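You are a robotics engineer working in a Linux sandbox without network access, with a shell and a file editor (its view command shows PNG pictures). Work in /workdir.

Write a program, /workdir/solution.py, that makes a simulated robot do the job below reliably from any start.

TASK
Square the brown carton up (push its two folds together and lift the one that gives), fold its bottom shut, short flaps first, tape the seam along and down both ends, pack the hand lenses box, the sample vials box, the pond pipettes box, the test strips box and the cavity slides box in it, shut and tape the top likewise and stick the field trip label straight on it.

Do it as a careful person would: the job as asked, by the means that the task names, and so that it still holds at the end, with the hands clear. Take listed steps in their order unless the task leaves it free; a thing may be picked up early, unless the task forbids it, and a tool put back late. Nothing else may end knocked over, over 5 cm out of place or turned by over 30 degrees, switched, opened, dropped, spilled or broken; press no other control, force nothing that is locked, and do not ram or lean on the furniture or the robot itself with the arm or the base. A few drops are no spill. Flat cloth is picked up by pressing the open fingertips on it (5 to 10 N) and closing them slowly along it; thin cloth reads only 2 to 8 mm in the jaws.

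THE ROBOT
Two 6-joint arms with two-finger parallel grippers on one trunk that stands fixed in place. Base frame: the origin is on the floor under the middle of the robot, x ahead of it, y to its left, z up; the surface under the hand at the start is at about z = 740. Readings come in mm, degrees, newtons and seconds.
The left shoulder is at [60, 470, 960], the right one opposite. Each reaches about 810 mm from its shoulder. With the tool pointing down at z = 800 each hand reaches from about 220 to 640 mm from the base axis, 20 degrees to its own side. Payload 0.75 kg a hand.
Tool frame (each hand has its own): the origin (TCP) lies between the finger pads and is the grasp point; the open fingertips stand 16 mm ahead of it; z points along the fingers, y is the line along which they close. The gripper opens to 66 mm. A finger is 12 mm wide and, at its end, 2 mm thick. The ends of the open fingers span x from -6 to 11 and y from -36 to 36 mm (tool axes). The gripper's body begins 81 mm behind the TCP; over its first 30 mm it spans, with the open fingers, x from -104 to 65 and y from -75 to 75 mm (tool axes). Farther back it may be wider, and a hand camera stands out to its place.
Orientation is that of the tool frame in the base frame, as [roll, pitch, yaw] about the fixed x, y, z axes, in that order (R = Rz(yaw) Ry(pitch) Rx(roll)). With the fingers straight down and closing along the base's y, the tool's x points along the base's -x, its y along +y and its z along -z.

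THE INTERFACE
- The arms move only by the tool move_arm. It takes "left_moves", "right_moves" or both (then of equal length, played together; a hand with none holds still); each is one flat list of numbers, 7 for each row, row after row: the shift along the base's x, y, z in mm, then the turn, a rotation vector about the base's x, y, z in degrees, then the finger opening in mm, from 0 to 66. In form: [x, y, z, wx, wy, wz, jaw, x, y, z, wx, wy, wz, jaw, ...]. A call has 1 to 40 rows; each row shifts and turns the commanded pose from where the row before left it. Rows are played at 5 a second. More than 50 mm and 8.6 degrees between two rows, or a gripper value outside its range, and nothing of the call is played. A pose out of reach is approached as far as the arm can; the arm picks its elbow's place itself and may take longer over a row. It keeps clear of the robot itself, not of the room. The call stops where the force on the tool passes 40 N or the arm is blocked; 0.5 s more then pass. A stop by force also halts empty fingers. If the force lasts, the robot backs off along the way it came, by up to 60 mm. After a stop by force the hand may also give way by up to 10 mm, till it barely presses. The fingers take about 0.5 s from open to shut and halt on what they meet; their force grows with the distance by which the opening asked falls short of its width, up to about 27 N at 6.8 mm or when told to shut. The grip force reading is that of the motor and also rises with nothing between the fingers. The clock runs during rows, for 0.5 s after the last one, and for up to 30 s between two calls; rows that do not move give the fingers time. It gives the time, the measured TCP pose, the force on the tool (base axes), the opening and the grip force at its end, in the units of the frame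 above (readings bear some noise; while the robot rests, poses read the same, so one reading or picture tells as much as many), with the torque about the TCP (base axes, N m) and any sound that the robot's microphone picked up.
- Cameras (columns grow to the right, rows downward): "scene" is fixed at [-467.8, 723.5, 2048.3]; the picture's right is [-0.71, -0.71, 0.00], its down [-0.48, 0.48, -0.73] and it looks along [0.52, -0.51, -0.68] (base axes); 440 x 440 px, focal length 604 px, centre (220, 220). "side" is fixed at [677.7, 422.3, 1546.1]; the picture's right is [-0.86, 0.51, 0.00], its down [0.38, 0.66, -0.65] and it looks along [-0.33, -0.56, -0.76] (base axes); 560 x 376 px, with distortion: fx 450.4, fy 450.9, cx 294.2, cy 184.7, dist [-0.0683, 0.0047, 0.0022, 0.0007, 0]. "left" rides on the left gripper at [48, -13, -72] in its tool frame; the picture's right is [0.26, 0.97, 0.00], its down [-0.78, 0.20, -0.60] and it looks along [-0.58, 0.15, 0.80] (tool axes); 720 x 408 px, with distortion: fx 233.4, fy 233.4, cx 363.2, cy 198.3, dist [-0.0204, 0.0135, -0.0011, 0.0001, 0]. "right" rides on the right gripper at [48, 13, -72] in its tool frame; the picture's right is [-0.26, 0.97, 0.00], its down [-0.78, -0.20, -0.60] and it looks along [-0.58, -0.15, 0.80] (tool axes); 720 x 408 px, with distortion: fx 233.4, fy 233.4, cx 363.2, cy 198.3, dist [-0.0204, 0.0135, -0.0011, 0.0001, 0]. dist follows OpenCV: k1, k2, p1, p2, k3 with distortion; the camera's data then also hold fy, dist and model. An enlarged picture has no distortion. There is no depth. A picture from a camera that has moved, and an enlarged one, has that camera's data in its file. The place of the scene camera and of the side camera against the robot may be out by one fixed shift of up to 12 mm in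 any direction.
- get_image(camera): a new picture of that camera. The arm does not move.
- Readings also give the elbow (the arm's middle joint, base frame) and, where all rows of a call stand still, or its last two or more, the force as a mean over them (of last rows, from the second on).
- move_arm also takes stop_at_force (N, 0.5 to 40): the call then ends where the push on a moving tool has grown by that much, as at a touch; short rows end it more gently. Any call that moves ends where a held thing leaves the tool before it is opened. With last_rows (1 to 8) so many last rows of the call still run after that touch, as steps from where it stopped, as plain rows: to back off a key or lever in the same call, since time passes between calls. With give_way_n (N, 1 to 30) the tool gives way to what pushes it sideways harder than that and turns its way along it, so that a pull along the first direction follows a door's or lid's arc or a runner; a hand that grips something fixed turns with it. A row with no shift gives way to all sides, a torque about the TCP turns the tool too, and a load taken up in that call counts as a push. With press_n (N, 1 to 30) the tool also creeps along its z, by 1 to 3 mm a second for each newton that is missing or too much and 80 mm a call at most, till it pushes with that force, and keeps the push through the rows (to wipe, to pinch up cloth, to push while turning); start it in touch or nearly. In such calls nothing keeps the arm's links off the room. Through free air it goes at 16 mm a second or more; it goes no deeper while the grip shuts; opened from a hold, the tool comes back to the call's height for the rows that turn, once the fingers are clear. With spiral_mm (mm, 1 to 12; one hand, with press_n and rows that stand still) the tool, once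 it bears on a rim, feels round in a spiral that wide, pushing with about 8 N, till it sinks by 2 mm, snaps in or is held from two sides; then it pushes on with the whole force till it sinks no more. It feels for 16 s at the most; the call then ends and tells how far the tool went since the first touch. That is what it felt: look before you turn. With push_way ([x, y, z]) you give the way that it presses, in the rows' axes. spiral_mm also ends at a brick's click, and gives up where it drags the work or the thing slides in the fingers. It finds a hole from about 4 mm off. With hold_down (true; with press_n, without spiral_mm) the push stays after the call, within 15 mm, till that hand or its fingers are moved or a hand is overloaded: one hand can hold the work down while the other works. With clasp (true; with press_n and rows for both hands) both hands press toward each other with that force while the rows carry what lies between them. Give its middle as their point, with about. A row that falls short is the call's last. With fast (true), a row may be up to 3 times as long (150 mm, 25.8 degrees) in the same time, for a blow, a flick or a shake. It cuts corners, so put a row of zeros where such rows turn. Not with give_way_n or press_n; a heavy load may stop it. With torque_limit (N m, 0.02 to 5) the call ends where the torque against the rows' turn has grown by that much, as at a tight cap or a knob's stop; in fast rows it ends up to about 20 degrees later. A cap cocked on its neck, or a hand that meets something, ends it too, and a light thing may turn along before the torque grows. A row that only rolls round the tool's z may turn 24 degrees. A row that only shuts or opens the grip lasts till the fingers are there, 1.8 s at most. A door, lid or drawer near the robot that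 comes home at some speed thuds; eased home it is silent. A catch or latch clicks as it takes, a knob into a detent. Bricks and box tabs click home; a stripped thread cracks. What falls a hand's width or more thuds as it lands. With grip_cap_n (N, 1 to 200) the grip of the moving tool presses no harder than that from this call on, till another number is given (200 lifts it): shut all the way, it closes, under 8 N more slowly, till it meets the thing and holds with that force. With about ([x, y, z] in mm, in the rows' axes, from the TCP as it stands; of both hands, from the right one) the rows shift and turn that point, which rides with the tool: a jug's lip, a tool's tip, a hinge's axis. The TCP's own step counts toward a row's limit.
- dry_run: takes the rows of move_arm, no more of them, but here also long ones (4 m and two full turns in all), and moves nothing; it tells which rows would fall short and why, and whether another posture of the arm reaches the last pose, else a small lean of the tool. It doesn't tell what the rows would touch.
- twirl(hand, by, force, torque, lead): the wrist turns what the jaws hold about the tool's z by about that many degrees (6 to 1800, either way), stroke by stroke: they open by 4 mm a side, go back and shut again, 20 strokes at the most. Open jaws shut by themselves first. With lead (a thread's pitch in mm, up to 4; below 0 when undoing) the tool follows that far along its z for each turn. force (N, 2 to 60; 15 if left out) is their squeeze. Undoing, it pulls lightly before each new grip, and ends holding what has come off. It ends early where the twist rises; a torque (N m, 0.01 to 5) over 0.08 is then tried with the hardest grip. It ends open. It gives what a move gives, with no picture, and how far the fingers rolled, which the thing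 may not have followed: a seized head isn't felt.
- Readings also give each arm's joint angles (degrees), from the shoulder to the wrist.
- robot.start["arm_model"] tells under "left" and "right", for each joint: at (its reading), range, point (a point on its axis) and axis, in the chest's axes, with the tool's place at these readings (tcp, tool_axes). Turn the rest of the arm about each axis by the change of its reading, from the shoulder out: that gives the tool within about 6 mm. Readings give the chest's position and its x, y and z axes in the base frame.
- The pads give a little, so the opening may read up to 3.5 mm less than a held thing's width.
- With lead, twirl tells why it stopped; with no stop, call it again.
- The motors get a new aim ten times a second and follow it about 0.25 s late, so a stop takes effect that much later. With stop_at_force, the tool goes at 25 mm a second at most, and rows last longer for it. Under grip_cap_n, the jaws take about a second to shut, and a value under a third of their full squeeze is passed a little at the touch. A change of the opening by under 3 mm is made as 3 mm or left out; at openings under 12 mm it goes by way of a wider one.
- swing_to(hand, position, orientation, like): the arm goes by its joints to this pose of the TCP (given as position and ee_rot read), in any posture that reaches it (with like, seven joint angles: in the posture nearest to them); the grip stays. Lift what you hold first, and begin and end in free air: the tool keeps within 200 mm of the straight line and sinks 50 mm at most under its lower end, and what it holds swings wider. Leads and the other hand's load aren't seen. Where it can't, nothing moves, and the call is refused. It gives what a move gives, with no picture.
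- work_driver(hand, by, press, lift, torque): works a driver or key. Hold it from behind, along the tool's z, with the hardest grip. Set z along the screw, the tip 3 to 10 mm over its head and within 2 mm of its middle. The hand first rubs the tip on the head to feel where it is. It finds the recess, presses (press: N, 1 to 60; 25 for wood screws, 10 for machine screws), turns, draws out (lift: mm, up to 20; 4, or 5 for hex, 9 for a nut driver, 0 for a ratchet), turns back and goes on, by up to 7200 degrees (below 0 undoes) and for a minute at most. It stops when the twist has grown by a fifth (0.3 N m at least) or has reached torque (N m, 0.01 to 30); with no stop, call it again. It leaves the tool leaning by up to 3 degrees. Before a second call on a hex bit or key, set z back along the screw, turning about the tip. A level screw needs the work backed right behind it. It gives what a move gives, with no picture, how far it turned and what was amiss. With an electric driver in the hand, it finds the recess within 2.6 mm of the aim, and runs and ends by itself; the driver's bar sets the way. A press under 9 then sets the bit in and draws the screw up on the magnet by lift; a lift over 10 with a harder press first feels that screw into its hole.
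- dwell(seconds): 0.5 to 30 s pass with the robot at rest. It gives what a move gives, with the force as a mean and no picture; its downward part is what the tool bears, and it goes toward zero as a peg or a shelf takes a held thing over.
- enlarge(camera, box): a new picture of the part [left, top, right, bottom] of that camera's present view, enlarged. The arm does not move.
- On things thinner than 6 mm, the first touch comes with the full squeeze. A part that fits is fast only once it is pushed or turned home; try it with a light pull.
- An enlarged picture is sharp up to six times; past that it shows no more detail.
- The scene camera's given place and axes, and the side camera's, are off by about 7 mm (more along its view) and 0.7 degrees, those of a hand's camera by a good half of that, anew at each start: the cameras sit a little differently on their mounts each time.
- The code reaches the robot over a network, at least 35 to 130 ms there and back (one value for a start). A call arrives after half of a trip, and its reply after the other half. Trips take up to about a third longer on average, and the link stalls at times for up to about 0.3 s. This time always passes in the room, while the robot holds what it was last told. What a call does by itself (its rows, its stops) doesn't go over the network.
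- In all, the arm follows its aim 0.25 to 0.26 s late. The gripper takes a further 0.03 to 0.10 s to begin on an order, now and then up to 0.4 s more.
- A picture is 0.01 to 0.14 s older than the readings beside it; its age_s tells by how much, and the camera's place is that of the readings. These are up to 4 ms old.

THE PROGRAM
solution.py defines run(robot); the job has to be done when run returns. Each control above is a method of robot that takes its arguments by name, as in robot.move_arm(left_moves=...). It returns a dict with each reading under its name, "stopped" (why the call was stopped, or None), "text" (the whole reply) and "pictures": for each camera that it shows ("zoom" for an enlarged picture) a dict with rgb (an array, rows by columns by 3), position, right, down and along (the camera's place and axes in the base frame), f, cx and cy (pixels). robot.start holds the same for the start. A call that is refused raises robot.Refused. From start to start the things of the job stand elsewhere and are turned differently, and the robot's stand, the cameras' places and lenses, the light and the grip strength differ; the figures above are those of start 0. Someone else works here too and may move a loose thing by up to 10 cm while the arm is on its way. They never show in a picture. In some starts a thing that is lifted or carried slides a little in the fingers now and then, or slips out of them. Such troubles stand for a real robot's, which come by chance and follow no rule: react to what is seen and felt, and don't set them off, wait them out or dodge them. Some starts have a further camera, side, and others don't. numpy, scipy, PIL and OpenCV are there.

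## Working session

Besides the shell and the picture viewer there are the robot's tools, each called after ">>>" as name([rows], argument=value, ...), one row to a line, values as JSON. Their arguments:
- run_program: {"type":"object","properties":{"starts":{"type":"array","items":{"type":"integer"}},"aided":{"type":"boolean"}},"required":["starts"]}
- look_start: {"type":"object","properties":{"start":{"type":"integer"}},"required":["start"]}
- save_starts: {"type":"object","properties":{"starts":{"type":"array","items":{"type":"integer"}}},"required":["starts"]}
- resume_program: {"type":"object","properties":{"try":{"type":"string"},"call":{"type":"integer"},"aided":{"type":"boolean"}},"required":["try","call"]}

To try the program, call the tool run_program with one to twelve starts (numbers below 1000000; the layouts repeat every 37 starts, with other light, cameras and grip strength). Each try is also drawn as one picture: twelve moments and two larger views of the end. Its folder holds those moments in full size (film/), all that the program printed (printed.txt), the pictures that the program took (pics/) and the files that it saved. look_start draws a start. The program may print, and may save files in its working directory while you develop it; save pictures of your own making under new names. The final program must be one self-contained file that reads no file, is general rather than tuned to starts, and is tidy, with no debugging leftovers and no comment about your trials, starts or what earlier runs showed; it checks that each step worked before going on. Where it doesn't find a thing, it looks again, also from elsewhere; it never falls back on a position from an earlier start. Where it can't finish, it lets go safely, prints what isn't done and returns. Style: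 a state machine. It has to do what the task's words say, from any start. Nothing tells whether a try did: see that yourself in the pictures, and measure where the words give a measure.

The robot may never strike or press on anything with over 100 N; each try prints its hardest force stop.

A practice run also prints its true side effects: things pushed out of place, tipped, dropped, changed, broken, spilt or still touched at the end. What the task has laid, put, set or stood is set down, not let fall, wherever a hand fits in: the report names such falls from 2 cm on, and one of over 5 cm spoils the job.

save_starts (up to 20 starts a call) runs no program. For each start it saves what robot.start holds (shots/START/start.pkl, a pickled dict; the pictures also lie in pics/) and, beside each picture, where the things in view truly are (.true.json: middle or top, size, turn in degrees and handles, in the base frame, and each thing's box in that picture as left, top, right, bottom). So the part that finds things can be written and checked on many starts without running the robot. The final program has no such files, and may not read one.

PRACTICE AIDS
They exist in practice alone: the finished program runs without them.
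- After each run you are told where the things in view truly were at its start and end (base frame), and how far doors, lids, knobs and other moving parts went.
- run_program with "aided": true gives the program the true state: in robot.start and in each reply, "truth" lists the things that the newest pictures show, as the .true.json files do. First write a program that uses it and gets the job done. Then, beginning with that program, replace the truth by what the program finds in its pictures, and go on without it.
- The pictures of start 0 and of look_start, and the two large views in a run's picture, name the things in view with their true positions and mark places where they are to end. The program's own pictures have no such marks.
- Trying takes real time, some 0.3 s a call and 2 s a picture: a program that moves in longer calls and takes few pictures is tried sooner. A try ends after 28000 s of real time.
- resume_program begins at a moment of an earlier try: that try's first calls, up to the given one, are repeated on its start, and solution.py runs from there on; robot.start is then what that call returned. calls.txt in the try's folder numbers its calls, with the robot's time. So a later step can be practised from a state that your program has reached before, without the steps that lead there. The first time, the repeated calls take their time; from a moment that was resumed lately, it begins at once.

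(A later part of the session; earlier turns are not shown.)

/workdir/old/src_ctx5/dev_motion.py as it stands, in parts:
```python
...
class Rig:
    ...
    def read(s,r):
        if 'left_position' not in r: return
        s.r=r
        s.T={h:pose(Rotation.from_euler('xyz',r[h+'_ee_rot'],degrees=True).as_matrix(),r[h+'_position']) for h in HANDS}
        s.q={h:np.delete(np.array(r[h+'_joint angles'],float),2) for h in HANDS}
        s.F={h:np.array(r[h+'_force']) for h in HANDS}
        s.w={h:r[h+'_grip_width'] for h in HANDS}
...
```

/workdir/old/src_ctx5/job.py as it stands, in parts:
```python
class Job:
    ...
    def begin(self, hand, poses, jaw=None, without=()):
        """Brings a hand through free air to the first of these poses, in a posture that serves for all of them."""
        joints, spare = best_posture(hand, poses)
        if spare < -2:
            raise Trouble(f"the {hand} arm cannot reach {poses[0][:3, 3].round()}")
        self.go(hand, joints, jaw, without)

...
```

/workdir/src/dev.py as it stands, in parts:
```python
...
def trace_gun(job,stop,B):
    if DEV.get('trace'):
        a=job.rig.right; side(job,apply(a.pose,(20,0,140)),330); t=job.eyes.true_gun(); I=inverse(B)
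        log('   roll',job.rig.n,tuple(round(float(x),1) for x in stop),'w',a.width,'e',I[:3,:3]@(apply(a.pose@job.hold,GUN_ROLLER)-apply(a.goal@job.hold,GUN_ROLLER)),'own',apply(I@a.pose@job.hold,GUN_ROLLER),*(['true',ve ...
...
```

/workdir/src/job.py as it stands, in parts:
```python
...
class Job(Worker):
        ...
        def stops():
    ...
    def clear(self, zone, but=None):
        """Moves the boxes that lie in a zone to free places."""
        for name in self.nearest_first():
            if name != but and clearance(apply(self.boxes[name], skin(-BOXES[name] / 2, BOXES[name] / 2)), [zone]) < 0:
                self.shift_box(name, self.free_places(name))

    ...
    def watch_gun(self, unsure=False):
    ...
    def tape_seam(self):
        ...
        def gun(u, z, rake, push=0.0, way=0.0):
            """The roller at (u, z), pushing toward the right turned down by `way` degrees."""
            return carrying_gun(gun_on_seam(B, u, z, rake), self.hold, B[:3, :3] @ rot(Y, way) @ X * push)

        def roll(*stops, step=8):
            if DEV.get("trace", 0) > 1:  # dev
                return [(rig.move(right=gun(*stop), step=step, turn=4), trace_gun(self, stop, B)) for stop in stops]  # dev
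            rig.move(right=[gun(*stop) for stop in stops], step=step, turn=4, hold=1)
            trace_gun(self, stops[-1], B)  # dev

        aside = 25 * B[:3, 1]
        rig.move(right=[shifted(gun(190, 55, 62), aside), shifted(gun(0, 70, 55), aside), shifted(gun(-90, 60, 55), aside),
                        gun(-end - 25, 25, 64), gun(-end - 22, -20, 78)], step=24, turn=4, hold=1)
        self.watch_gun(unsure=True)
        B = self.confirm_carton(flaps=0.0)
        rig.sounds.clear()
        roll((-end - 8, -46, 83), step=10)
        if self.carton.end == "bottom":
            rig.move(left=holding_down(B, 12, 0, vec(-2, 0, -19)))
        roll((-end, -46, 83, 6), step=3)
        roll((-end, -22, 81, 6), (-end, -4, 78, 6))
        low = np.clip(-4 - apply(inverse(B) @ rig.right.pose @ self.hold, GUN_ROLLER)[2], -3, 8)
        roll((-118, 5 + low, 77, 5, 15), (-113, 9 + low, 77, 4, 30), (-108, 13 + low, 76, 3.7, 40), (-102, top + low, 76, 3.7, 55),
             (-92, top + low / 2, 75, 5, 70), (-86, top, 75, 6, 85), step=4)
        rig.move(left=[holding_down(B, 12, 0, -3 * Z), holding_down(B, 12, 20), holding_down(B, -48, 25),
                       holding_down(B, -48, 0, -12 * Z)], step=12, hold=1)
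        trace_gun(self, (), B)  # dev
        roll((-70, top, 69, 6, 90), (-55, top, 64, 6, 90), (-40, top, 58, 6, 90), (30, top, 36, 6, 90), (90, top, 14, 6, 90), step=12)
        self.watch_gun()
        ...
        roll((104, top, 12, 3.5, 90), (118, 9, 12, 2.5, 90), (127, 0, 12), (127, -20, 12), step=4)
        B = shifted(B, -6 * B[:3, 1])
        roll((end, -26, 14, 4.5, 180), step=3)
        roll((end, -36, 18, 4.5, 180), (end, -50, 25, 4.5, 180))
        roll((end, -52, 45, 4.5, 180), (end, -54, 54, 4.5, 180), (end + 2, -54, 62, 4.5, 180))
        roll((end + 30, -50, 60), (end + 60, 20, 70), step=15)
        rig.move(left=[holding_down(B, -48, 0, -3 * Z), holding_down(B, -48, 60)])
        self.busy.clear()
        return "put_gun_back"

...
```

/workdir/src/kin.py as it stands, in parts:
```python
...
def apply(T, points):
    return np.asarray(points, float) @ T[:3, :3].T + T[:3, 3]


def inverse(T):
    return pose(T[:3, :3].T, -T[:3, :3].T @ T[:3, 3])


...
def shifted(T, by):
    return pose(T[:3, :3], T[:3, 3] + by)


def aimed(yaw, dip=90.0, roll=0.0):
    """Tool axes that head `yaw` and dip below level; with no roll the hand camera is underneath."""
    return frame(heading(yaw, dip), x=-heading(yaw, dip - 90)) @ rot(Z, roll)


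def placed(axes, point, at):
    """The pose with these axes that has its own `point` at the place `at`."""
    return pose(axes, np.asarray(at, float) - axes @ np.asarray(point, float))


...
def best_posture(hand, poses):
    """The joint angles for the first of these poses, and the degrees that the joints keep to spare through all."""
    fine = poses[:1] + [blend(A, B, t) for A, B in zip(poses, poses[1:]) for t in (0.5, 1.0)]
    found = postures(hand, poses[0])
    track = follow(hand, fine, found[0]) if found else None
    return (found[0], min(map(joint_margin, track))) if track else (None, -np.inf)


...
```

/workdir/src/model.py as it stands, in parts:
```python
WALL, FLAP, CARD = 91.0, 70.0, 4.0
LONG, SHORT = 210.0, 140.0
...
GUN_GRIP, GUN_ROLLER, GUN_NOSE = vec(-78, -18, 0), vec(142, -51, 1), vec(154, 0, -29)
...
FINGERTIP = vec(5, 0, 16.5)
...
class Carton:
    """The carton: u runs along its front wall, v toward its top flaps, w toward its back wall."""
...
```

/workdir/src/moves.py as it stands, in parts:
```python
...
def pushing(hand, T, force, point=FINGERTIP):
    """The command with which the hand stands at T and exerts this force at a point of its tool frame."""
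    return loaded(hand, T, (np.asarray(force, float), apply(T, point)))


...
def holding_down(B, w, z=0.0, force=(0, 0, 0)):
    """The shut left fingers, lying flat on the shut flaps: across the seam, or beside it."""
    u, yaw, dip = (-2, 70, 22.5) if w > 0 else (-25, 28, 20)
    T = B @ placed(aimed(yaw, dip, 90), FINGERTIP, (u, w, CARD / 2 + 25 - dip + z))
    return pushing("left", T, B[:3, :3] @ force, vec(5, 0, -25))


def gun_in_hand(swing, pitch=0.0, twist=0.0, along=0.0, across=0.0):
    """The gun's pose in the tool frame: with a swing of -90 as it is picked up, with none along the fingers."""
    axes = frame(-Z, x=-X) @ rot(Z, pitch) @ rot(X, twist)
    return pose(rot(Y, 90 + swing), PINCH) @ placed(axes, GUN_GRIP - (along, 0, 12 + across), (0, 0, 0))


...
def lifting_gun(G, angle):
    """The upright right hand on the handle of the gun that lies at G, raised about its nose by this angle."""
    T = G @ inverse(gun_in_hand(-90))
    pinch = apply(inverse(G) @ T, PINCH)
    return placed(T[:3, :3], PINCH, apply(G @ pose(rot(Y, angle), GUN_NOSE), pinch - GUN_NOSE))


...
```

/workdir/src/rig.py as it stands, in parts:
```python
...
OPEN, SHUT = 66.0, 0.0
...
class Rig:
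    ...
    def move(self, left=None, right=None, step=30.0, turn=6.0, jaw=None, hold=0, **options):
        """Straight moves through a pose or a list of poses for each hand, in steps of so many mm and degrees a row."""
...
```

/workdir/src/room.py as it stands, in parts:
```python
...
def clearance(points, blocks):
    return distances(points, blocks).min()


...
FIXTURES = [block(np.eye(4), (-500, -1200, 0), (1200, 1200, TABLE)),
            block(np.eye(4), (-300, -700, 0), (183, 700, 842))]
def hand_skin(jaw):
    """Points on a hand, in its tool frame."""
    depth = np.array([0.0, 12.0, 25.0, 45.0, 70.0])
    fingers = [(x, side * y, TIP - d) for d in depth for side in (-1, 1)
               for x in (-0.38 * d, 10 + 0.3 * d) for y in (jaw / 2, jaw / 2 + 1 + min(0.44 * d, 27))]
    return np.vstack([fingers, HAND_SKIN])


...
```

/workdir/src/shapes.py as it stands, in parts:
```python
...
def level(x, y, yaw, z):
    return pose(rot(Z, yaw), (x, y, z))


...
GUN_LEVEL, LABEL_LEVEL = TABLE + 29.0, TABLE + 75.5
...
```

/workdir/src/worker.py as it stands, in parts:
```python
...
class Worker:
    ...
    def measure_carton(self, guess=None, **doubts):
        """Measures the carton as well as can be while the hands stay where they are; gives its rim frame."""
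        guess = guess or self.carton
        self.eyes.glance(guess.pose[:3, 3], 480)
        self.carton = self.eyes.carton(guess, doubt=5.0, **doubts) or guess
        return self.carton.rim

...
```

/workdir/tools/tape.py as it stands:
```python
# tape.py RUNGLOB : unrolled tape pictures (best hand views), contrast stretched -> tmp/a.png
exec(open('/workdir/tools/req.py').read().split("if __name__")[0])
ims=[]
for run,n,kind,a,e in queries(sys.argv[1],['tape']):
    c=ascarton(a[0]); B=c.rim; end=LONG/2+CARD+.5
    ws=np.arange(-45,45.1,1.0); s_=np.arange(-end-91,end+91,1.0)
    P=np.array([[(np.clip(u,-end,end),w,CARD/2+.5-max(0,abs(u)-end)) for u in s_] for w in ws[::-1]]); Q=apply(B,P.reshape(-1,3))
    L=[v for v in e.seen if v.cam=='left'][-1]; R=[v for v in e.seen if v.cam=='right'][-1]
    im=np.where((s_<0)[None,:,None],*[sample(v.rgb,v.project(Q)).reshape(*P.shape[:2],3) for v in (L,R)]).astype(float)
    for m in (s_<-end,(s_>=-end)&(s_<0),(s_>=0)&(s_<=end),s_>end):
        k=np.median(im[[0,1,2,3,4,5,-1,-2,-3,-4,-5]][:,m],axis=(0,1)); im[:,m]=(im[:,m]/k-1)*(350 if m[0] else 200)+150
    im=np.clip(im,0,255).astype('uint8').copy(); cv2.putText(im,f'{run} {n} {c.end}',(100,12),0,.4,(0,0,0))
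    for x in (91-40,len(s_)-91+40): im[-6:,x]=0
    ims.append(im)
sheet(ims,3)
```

View /workdir/tmp/a.png

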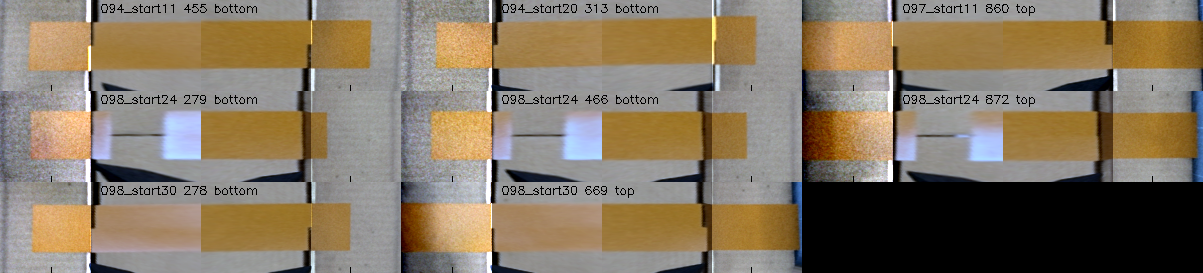

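```bash
cd /workdir; python3 - <<'E'
p='src/job.py'; s=open(p).read()
a=s.index("        roll((-end, -22, 81, 6), (-end, -4, 78, 6))"); b=s.index('        return "put_gun_back"')
s=s[:a]+'''        roll(*[(-end, z, 83 - (z + 46) / 8.4, 6) for z in range(-40, -3, 6)])
        low = np.clip(-4 - apply(inverse(B) @ rig.right.pose @ self.hold, GUN_ROLLER)[2], -3, 8)
        roll((-118, 5 + low, 77, 5, 15), (-113, 9 + low, 77, 4, 30), (-108, 13 + low, 76, 4, 45), (-102, top + low / 2, 76, 6, 70),
             (-94, top, 75, 9, 85), (-86, top, 75, 10, 90), step=4)
        rig.move(left=[holding_down(B, 12, 0, -3 * Z), holding_down(B, 12, 20), holding_down(B, -48, 25),
                       holding_down(B, -48, 0, -12 * Z)], step=12, hold=1)
        roll((-40, top, 58, 10, 90), (30, top, 36, 9, 90), (85, top, 14, 8, 90), step=12)
        rig.move(left=[holding_down(B, -48, 0, -3 * Z), holding_down(B, -48, 45)])
        self.begin("left", [bracing(B, off, z) for off, z in ((25, 60), (0, 0))], SHUT)
        self.watch_gun()
        B = self.measure_carton(flaps=0.0)
        rig.move(left=[bracing(B, 20), bracing(B, 3)], step=15)
        roll((98, top, 13, 7, 90), (106, top, 12, 4, 90), (118, 9, 12, 2.5, 90), (127, 0, 12), (127, -16, 12), step=4)
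        A = B
        B = shifted(B, -3 * B[:3, 1])
        roll((end, -20, 14, 7, 180), step=3, brace=A)
        roll(*[(end, z, 14 - (z + 20) / 3, 7, 180) for z in range(-26, -51, -6)], brace=A)
        roll((end, -52, 35, 6, 180), (end, -52, 45, 5.5, 180), (end, -54, 54, 4.5, 180), (end + 2, -54, 62, 4, 180), brace=A)
        rig.move(left=bracing(A, 8), right=gun(end + 12, -52, 60), step=5)
        rig.move(left=[bracing(A, 20), bracing(A, 30, 60)], right=[gun(end + 30, -50, 60), gun(end + 60, 20, 70)], step=15, turn=4)
        self.busy.clear()
'''+s[b:]
a=s.index("        def roll(*stops"); b=s.index("        aside = 25")
s=s[:a]+'''        def roll(*stops, step=8, brace=None):
            if DEV.get("trace", 0) > 1 and len(stops) > 1:  # dev
                return [roll(stop, step=step, brace=brace) for stop in stops]  # dev
            against = None if brace is None else [bracing(brace, force=stop[3]) for stop in stops]
            rig.move(left=against, right=[gun(*stop) for stop in stops], step=step, turn=4, hold=1)
            trace_gun(self, stops[-1], B)  # dev

'''+s[b:]
open(p,'w').write(s)
p='src/moves.py'; s=open(p).read()
s=s.replace('''def gun_in_hand(swing''','''def bracing(B, off=0.0, z=0.0, force=0.0):
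    """The shut left fingers against the middle of the left wall."""
    T = B @ placed(aimed(0, 22), FINGERTIP, (-LONG / 2 - CARD - off, 0, z - 36))
    return pushing("left", T, B[:3, :3] @ X * force)


def gun_in_hand(swing''')
open(p,'w').write(s)
E
cat > tmp/q8.py <<'E'
exec(open('/workdir/tools/lib.py').read())
for st,x,y in (('bottom up',322,-162),('bottom up',358,-169),('upright',352,-158),('upright',360,-158),('upright',335,-150),('bottom up',290,-140)):
    B=Carton(st,x,y,-90).rim
    for yaw,dip,roll in ((0,22,0),(0,12,0),(0,22,90),(0,22,-90),(10,22,0),(0,30,0),(0,22,180)):
        P=[B @ placed(aimed(yaw,dip,roll), FINGERTIP, (-LONG / 2 - CARD - off, 0, z - 36)) for off,z in ((25,60),(0,0))]
        q,sp=best_posture('left',P); print(st[:2],x,(yaw,dip,roll),round(sp),round(clearance(apply(P[1],hand_skin(0)),FIXTURES)),end=' | ')
    print()
for s in (3,16,24):
    G=level(*{3:(495,-617,11),16:(522,-517,11),24:(380,-539,12)}[s],GUN_LEVEL)
    for a,h in ((0,0),(0,110),(60,0),(60,60),(60,110)): print(s,a,h,*best_posture('right',[shifted(lifting_gun(G,a),h*Z)]))
E
python3 tmp/q8.py; sed -n '/^def aimed/,/^def forward/p;/^def best_posture/,$p' src/kin.py
```

```text
bo 322 (0, 22, 0) 34 76 | bo 322 (0, 12, 0) 24 71 | bo 322 (0, 22, 90) 34 50 | bo 322 (0, 22, -90) 34 83 | bo 322 (10, 22, 0) 23 62 | bo 322 (0, 30, 0) 27 82 | bo 322 (0, 22, 180) 34 62 | 
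bo 358 (0, 22, 0) 33 100 | bo 358 (0, 12, 0) 29 85 | bo 358 (0, 22, 90) 30 74 | bo 358 (0, 22, -90) 32 96 | bo 358 (10, 22, 0) 26 95 | bo 358 (0, 30, 0) 29 113 | bo 358 (0, 22, 180) 32 62 | 
up 352 (0, 22, 0) 24 30 | up 352 (0, 12, 0) 19 15 | up 352 (0, 22, 90) 24 26 | up 352 (0, 22, -90) 23 26 | up 352 (10, 22, 0) 18 30 | up 352 (0, 30, 0) 27 43 | up 352 (0, 22, 180) 23 -8 | 
up 360 (0, 22, 0) 24 30 | up 360 (0, 12, 0) 19 15 | up 360 (0, 22, 90) 23 26 | up 360 (0, 22, -90) 23 26 | up 360 (10, 22, 0) 20 30 | up 360 (0, 30, 0) 26 43 | up 360 (0, 22, 180) 22 -8 | 
up 335 (0, 22, 0) 25 30 | up 335 (0, 12, 0) 17 15 | up 335 (0, 22, 90) 26 26 | up 335 (0, 22, -90) 25 26 | up 335 (10, 22, 0) 15 30 | up 335 (0, 30, 0) 29 43 | up 335 (0, 22, 180) 25 -8 | 
bo 290 (0, 22, 0) 28 48 | bo 290 (0, 12, 0) 18 40 | bo 290 (0, 22, 90) 34 43 | bo 290 (0, 22, -90) 35 54 | bo 290 (10, 22, 0) 16 38 | bo 290 (0, 30, 0) 26 58 | bo 290 (0, 22, 180) 35 43 | 
3 0 0 [-26.   30.5 106.6   0.   43.  -37. ] 36.96316638904362
3 0 110 [-26.   17.6 102.2   0.   60.2 -37. ] 52.37090639584589
3 60 0 [-17.2  34.4  58.    0.   87.6 -28.2] 32.00570409187785
3 60 60 [-17.2  35.6  44.5   0.   99.9 -28.2] 18.505410649381886
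3 60 110 [-17.2  44.2  18.5   0.  117.3 -28.2] -7.513075143791696
16 0 0 [-11.3  29.7 108.2   0.   42.2 -22.3] 36.151161995007136
16 0 110 [-11.3  16.6 103.8   0.   59.6 -22.3] 53.40959498777906
16 60 0 [ -5.9  36.1  55.    0.   88.8 -16.9] 29.04782030586003
16 60 60 [ -5.9  37.8  40.5   0.  101.7 -16.9] 14.452489521049102
16 60 110 None -inf
24 0 0 [-22.   14.7 137.8   0.   27.4 -34. ] 21.447859568212213
24 0 110 [-22.   -4.5 132.5   0.   51.9 -34. ] 45.45062259940869
24 60 0 [-11.1   8.   99.    0.   73.  -23.1] 52.98536554924259
24 60 60 [-11.1   5.7  90.3   0.   84.  -23.1] 42.00218425859036
24 60 110 [-11.1   5.5  81.    0.   93.5 -23.1] 32.502476069872756
def aimed(yaw, dip=90.0, roll=0.0):
    """Tool axes that head `yaw` and dip below level; with no roll the hand camera is underneath."""
    return frame(heading(yaw, dip), x=-heading(yaw, dip - 90)) @ rot(Z, roll)


def placed(axes, point, at):
    """The pose with these axes that has its own `point` at the place `at`."""
    return pose(axes, np.asarray(at, float) - axes @ np.asarray(point, float))


def yaw_of(T):
    return np.degrees(np.arctan2(T[1, 0], T[0, 0]))


def bearing(hand, point):
    """The heading from a shoulder to a point."""
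    x, y = point[:2] - SHOULDER[hand][:2]
    return np.degrees(np.arctan2(y, x))


def follow(hand, poses, q):
    """Joint angles through a list of poses, going on from q; None if one is too far."""
    track = []
    for T in poses:
        q = nearest_posture(hand, T, q)
        if q is None:
            return None
        track.append(q)
    return track


def best_posture(hand, poses):
def best_posture(hand, poses):
    """The joint angles for the first of these poses, and the degrees that the joints keep to spare through all."""
    """The joint angles for the first of these poses, and the degrees that the joints keep to spare through all."""
    fine = poses[:1] + [blend(A, B, t) for A, B in zip(poses, poses[1:]) for t in (0.5, 1.0)]
    fine = poses[:1] + [blend(A, B, t) for A, B in zip(poses, poses[1:]) for t in (0.5, 1.0)]
    found = postures(hand, poses[0])
    found = postures(hand, poses[0])
    track = follow(hand, fine, found[0]) if found else None
    track = follow(hand, fine, found[0]) if found else None
    return (found[0], min(map(joint_margin, track))) if track else (None, -np.inf)
    return (found[0], min(map(joint_margin, track))) if track else (None, -np.inf)




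def sag(hand, q):
def sag(hand, q):
    """How far each joint hangs below its command under the arm's own weight (degrees)."""
    """How far each joint hangs below its command under the arm's own weight (degrees)."""
    T, elbow, wrist = forward(hand, q)
    T, elbow, wrist = forward(hand, q)
    s, top = SIDE[hand], SHOULDER[hand]
    s, top = SIDE[hand], SHOULDER[hand]
    across, forearm = rot(Z, s * q[0])[:, 1], unit(wrist - elbow)
    across, forearm = rot(Z, s * q[0])[:, 1], unit(wrist - elbow)
    masses = [(0.8, top + 0.7 * (elbow - top)), (0.73, elbow + 187 * forearm), (0.67, wrist + 82 * T[:3, 2])]
    masses = [(0.8, top + 0.7 * (elbow - top)), (0.73, elbow + 187 * forearm), (0.67, wrist + 82 * T[:3, 2])]


    def torque(axis, point, first):
    def torque(axis, point, first):
        return sum(axis @ np.cross(at - point, -0.00981 * mass * Z) for mass, at in masses[first:])
        return sum(axis @ np.cross(at - point, -0.00981 * mass * Z) for mass, at in masses[first:])


    pitch = rot(forearm, s * q[3]) @ across
    pitch = rot(forearm, s * q[3]) @ across
    return vec(0, 0.13 * torque(across, top, 0), 0.14 * torque(across, elbow, 1),
    return vec(0, 0.13 * torque(across, top, 0), 0.14 * torque(across, elbow, 1),
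               0.7 * torque(s * forearm, wrist, 2), 0.2 * torque(pitch, wrist, 2), 0)
               0.7 * torque(s * forearm, wrist, 2), 0.2 * torque(pitch, wrist, 2), 0)




GIVE = vec(0.72, 0.21, 0.18, 0.7, 0.3, 1.0)
GIVE = vec(0.72, 0.21, 0.18, 0.7, 0.3, 1.0)




def loaded(hand, T, *pushes):
def loaded(hand, T, *pushes):
    """The pose to command so that the soft arm stands at T while it exerts these forces, each at its point."""
    """The pose to command so that the soft arm stands at T while it exerts these forces, each at its point."""
    found = postures(hand, T)
    found = postures(hand, T)
    if not found:
    if not found:
        return T
        return T
    q = found[0]
    q = found[0]
    nudged = [forward(hand, q + d)[0] @ inverse(T) for d in np.eye(6) * 0.01]
    nudged = [forward(hand, q + d)[0] @ inverse(T) for d in np.eye(6) * 0.01]
    torques = sum(np.array([np.dot(apply(N, point) - point, force) for N in nudged]) for force, point in pushes)
    torques = sum(np.array([np.dot(apply(N, point) - point, force) for N in nudged]) for force, point in pushes)
    return forward(hand, q + GIVE * np.degrees(torques) / 10)[0]
    return forward(hand, q + GIVE * np.degrees(torques) / 10)[0]
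```

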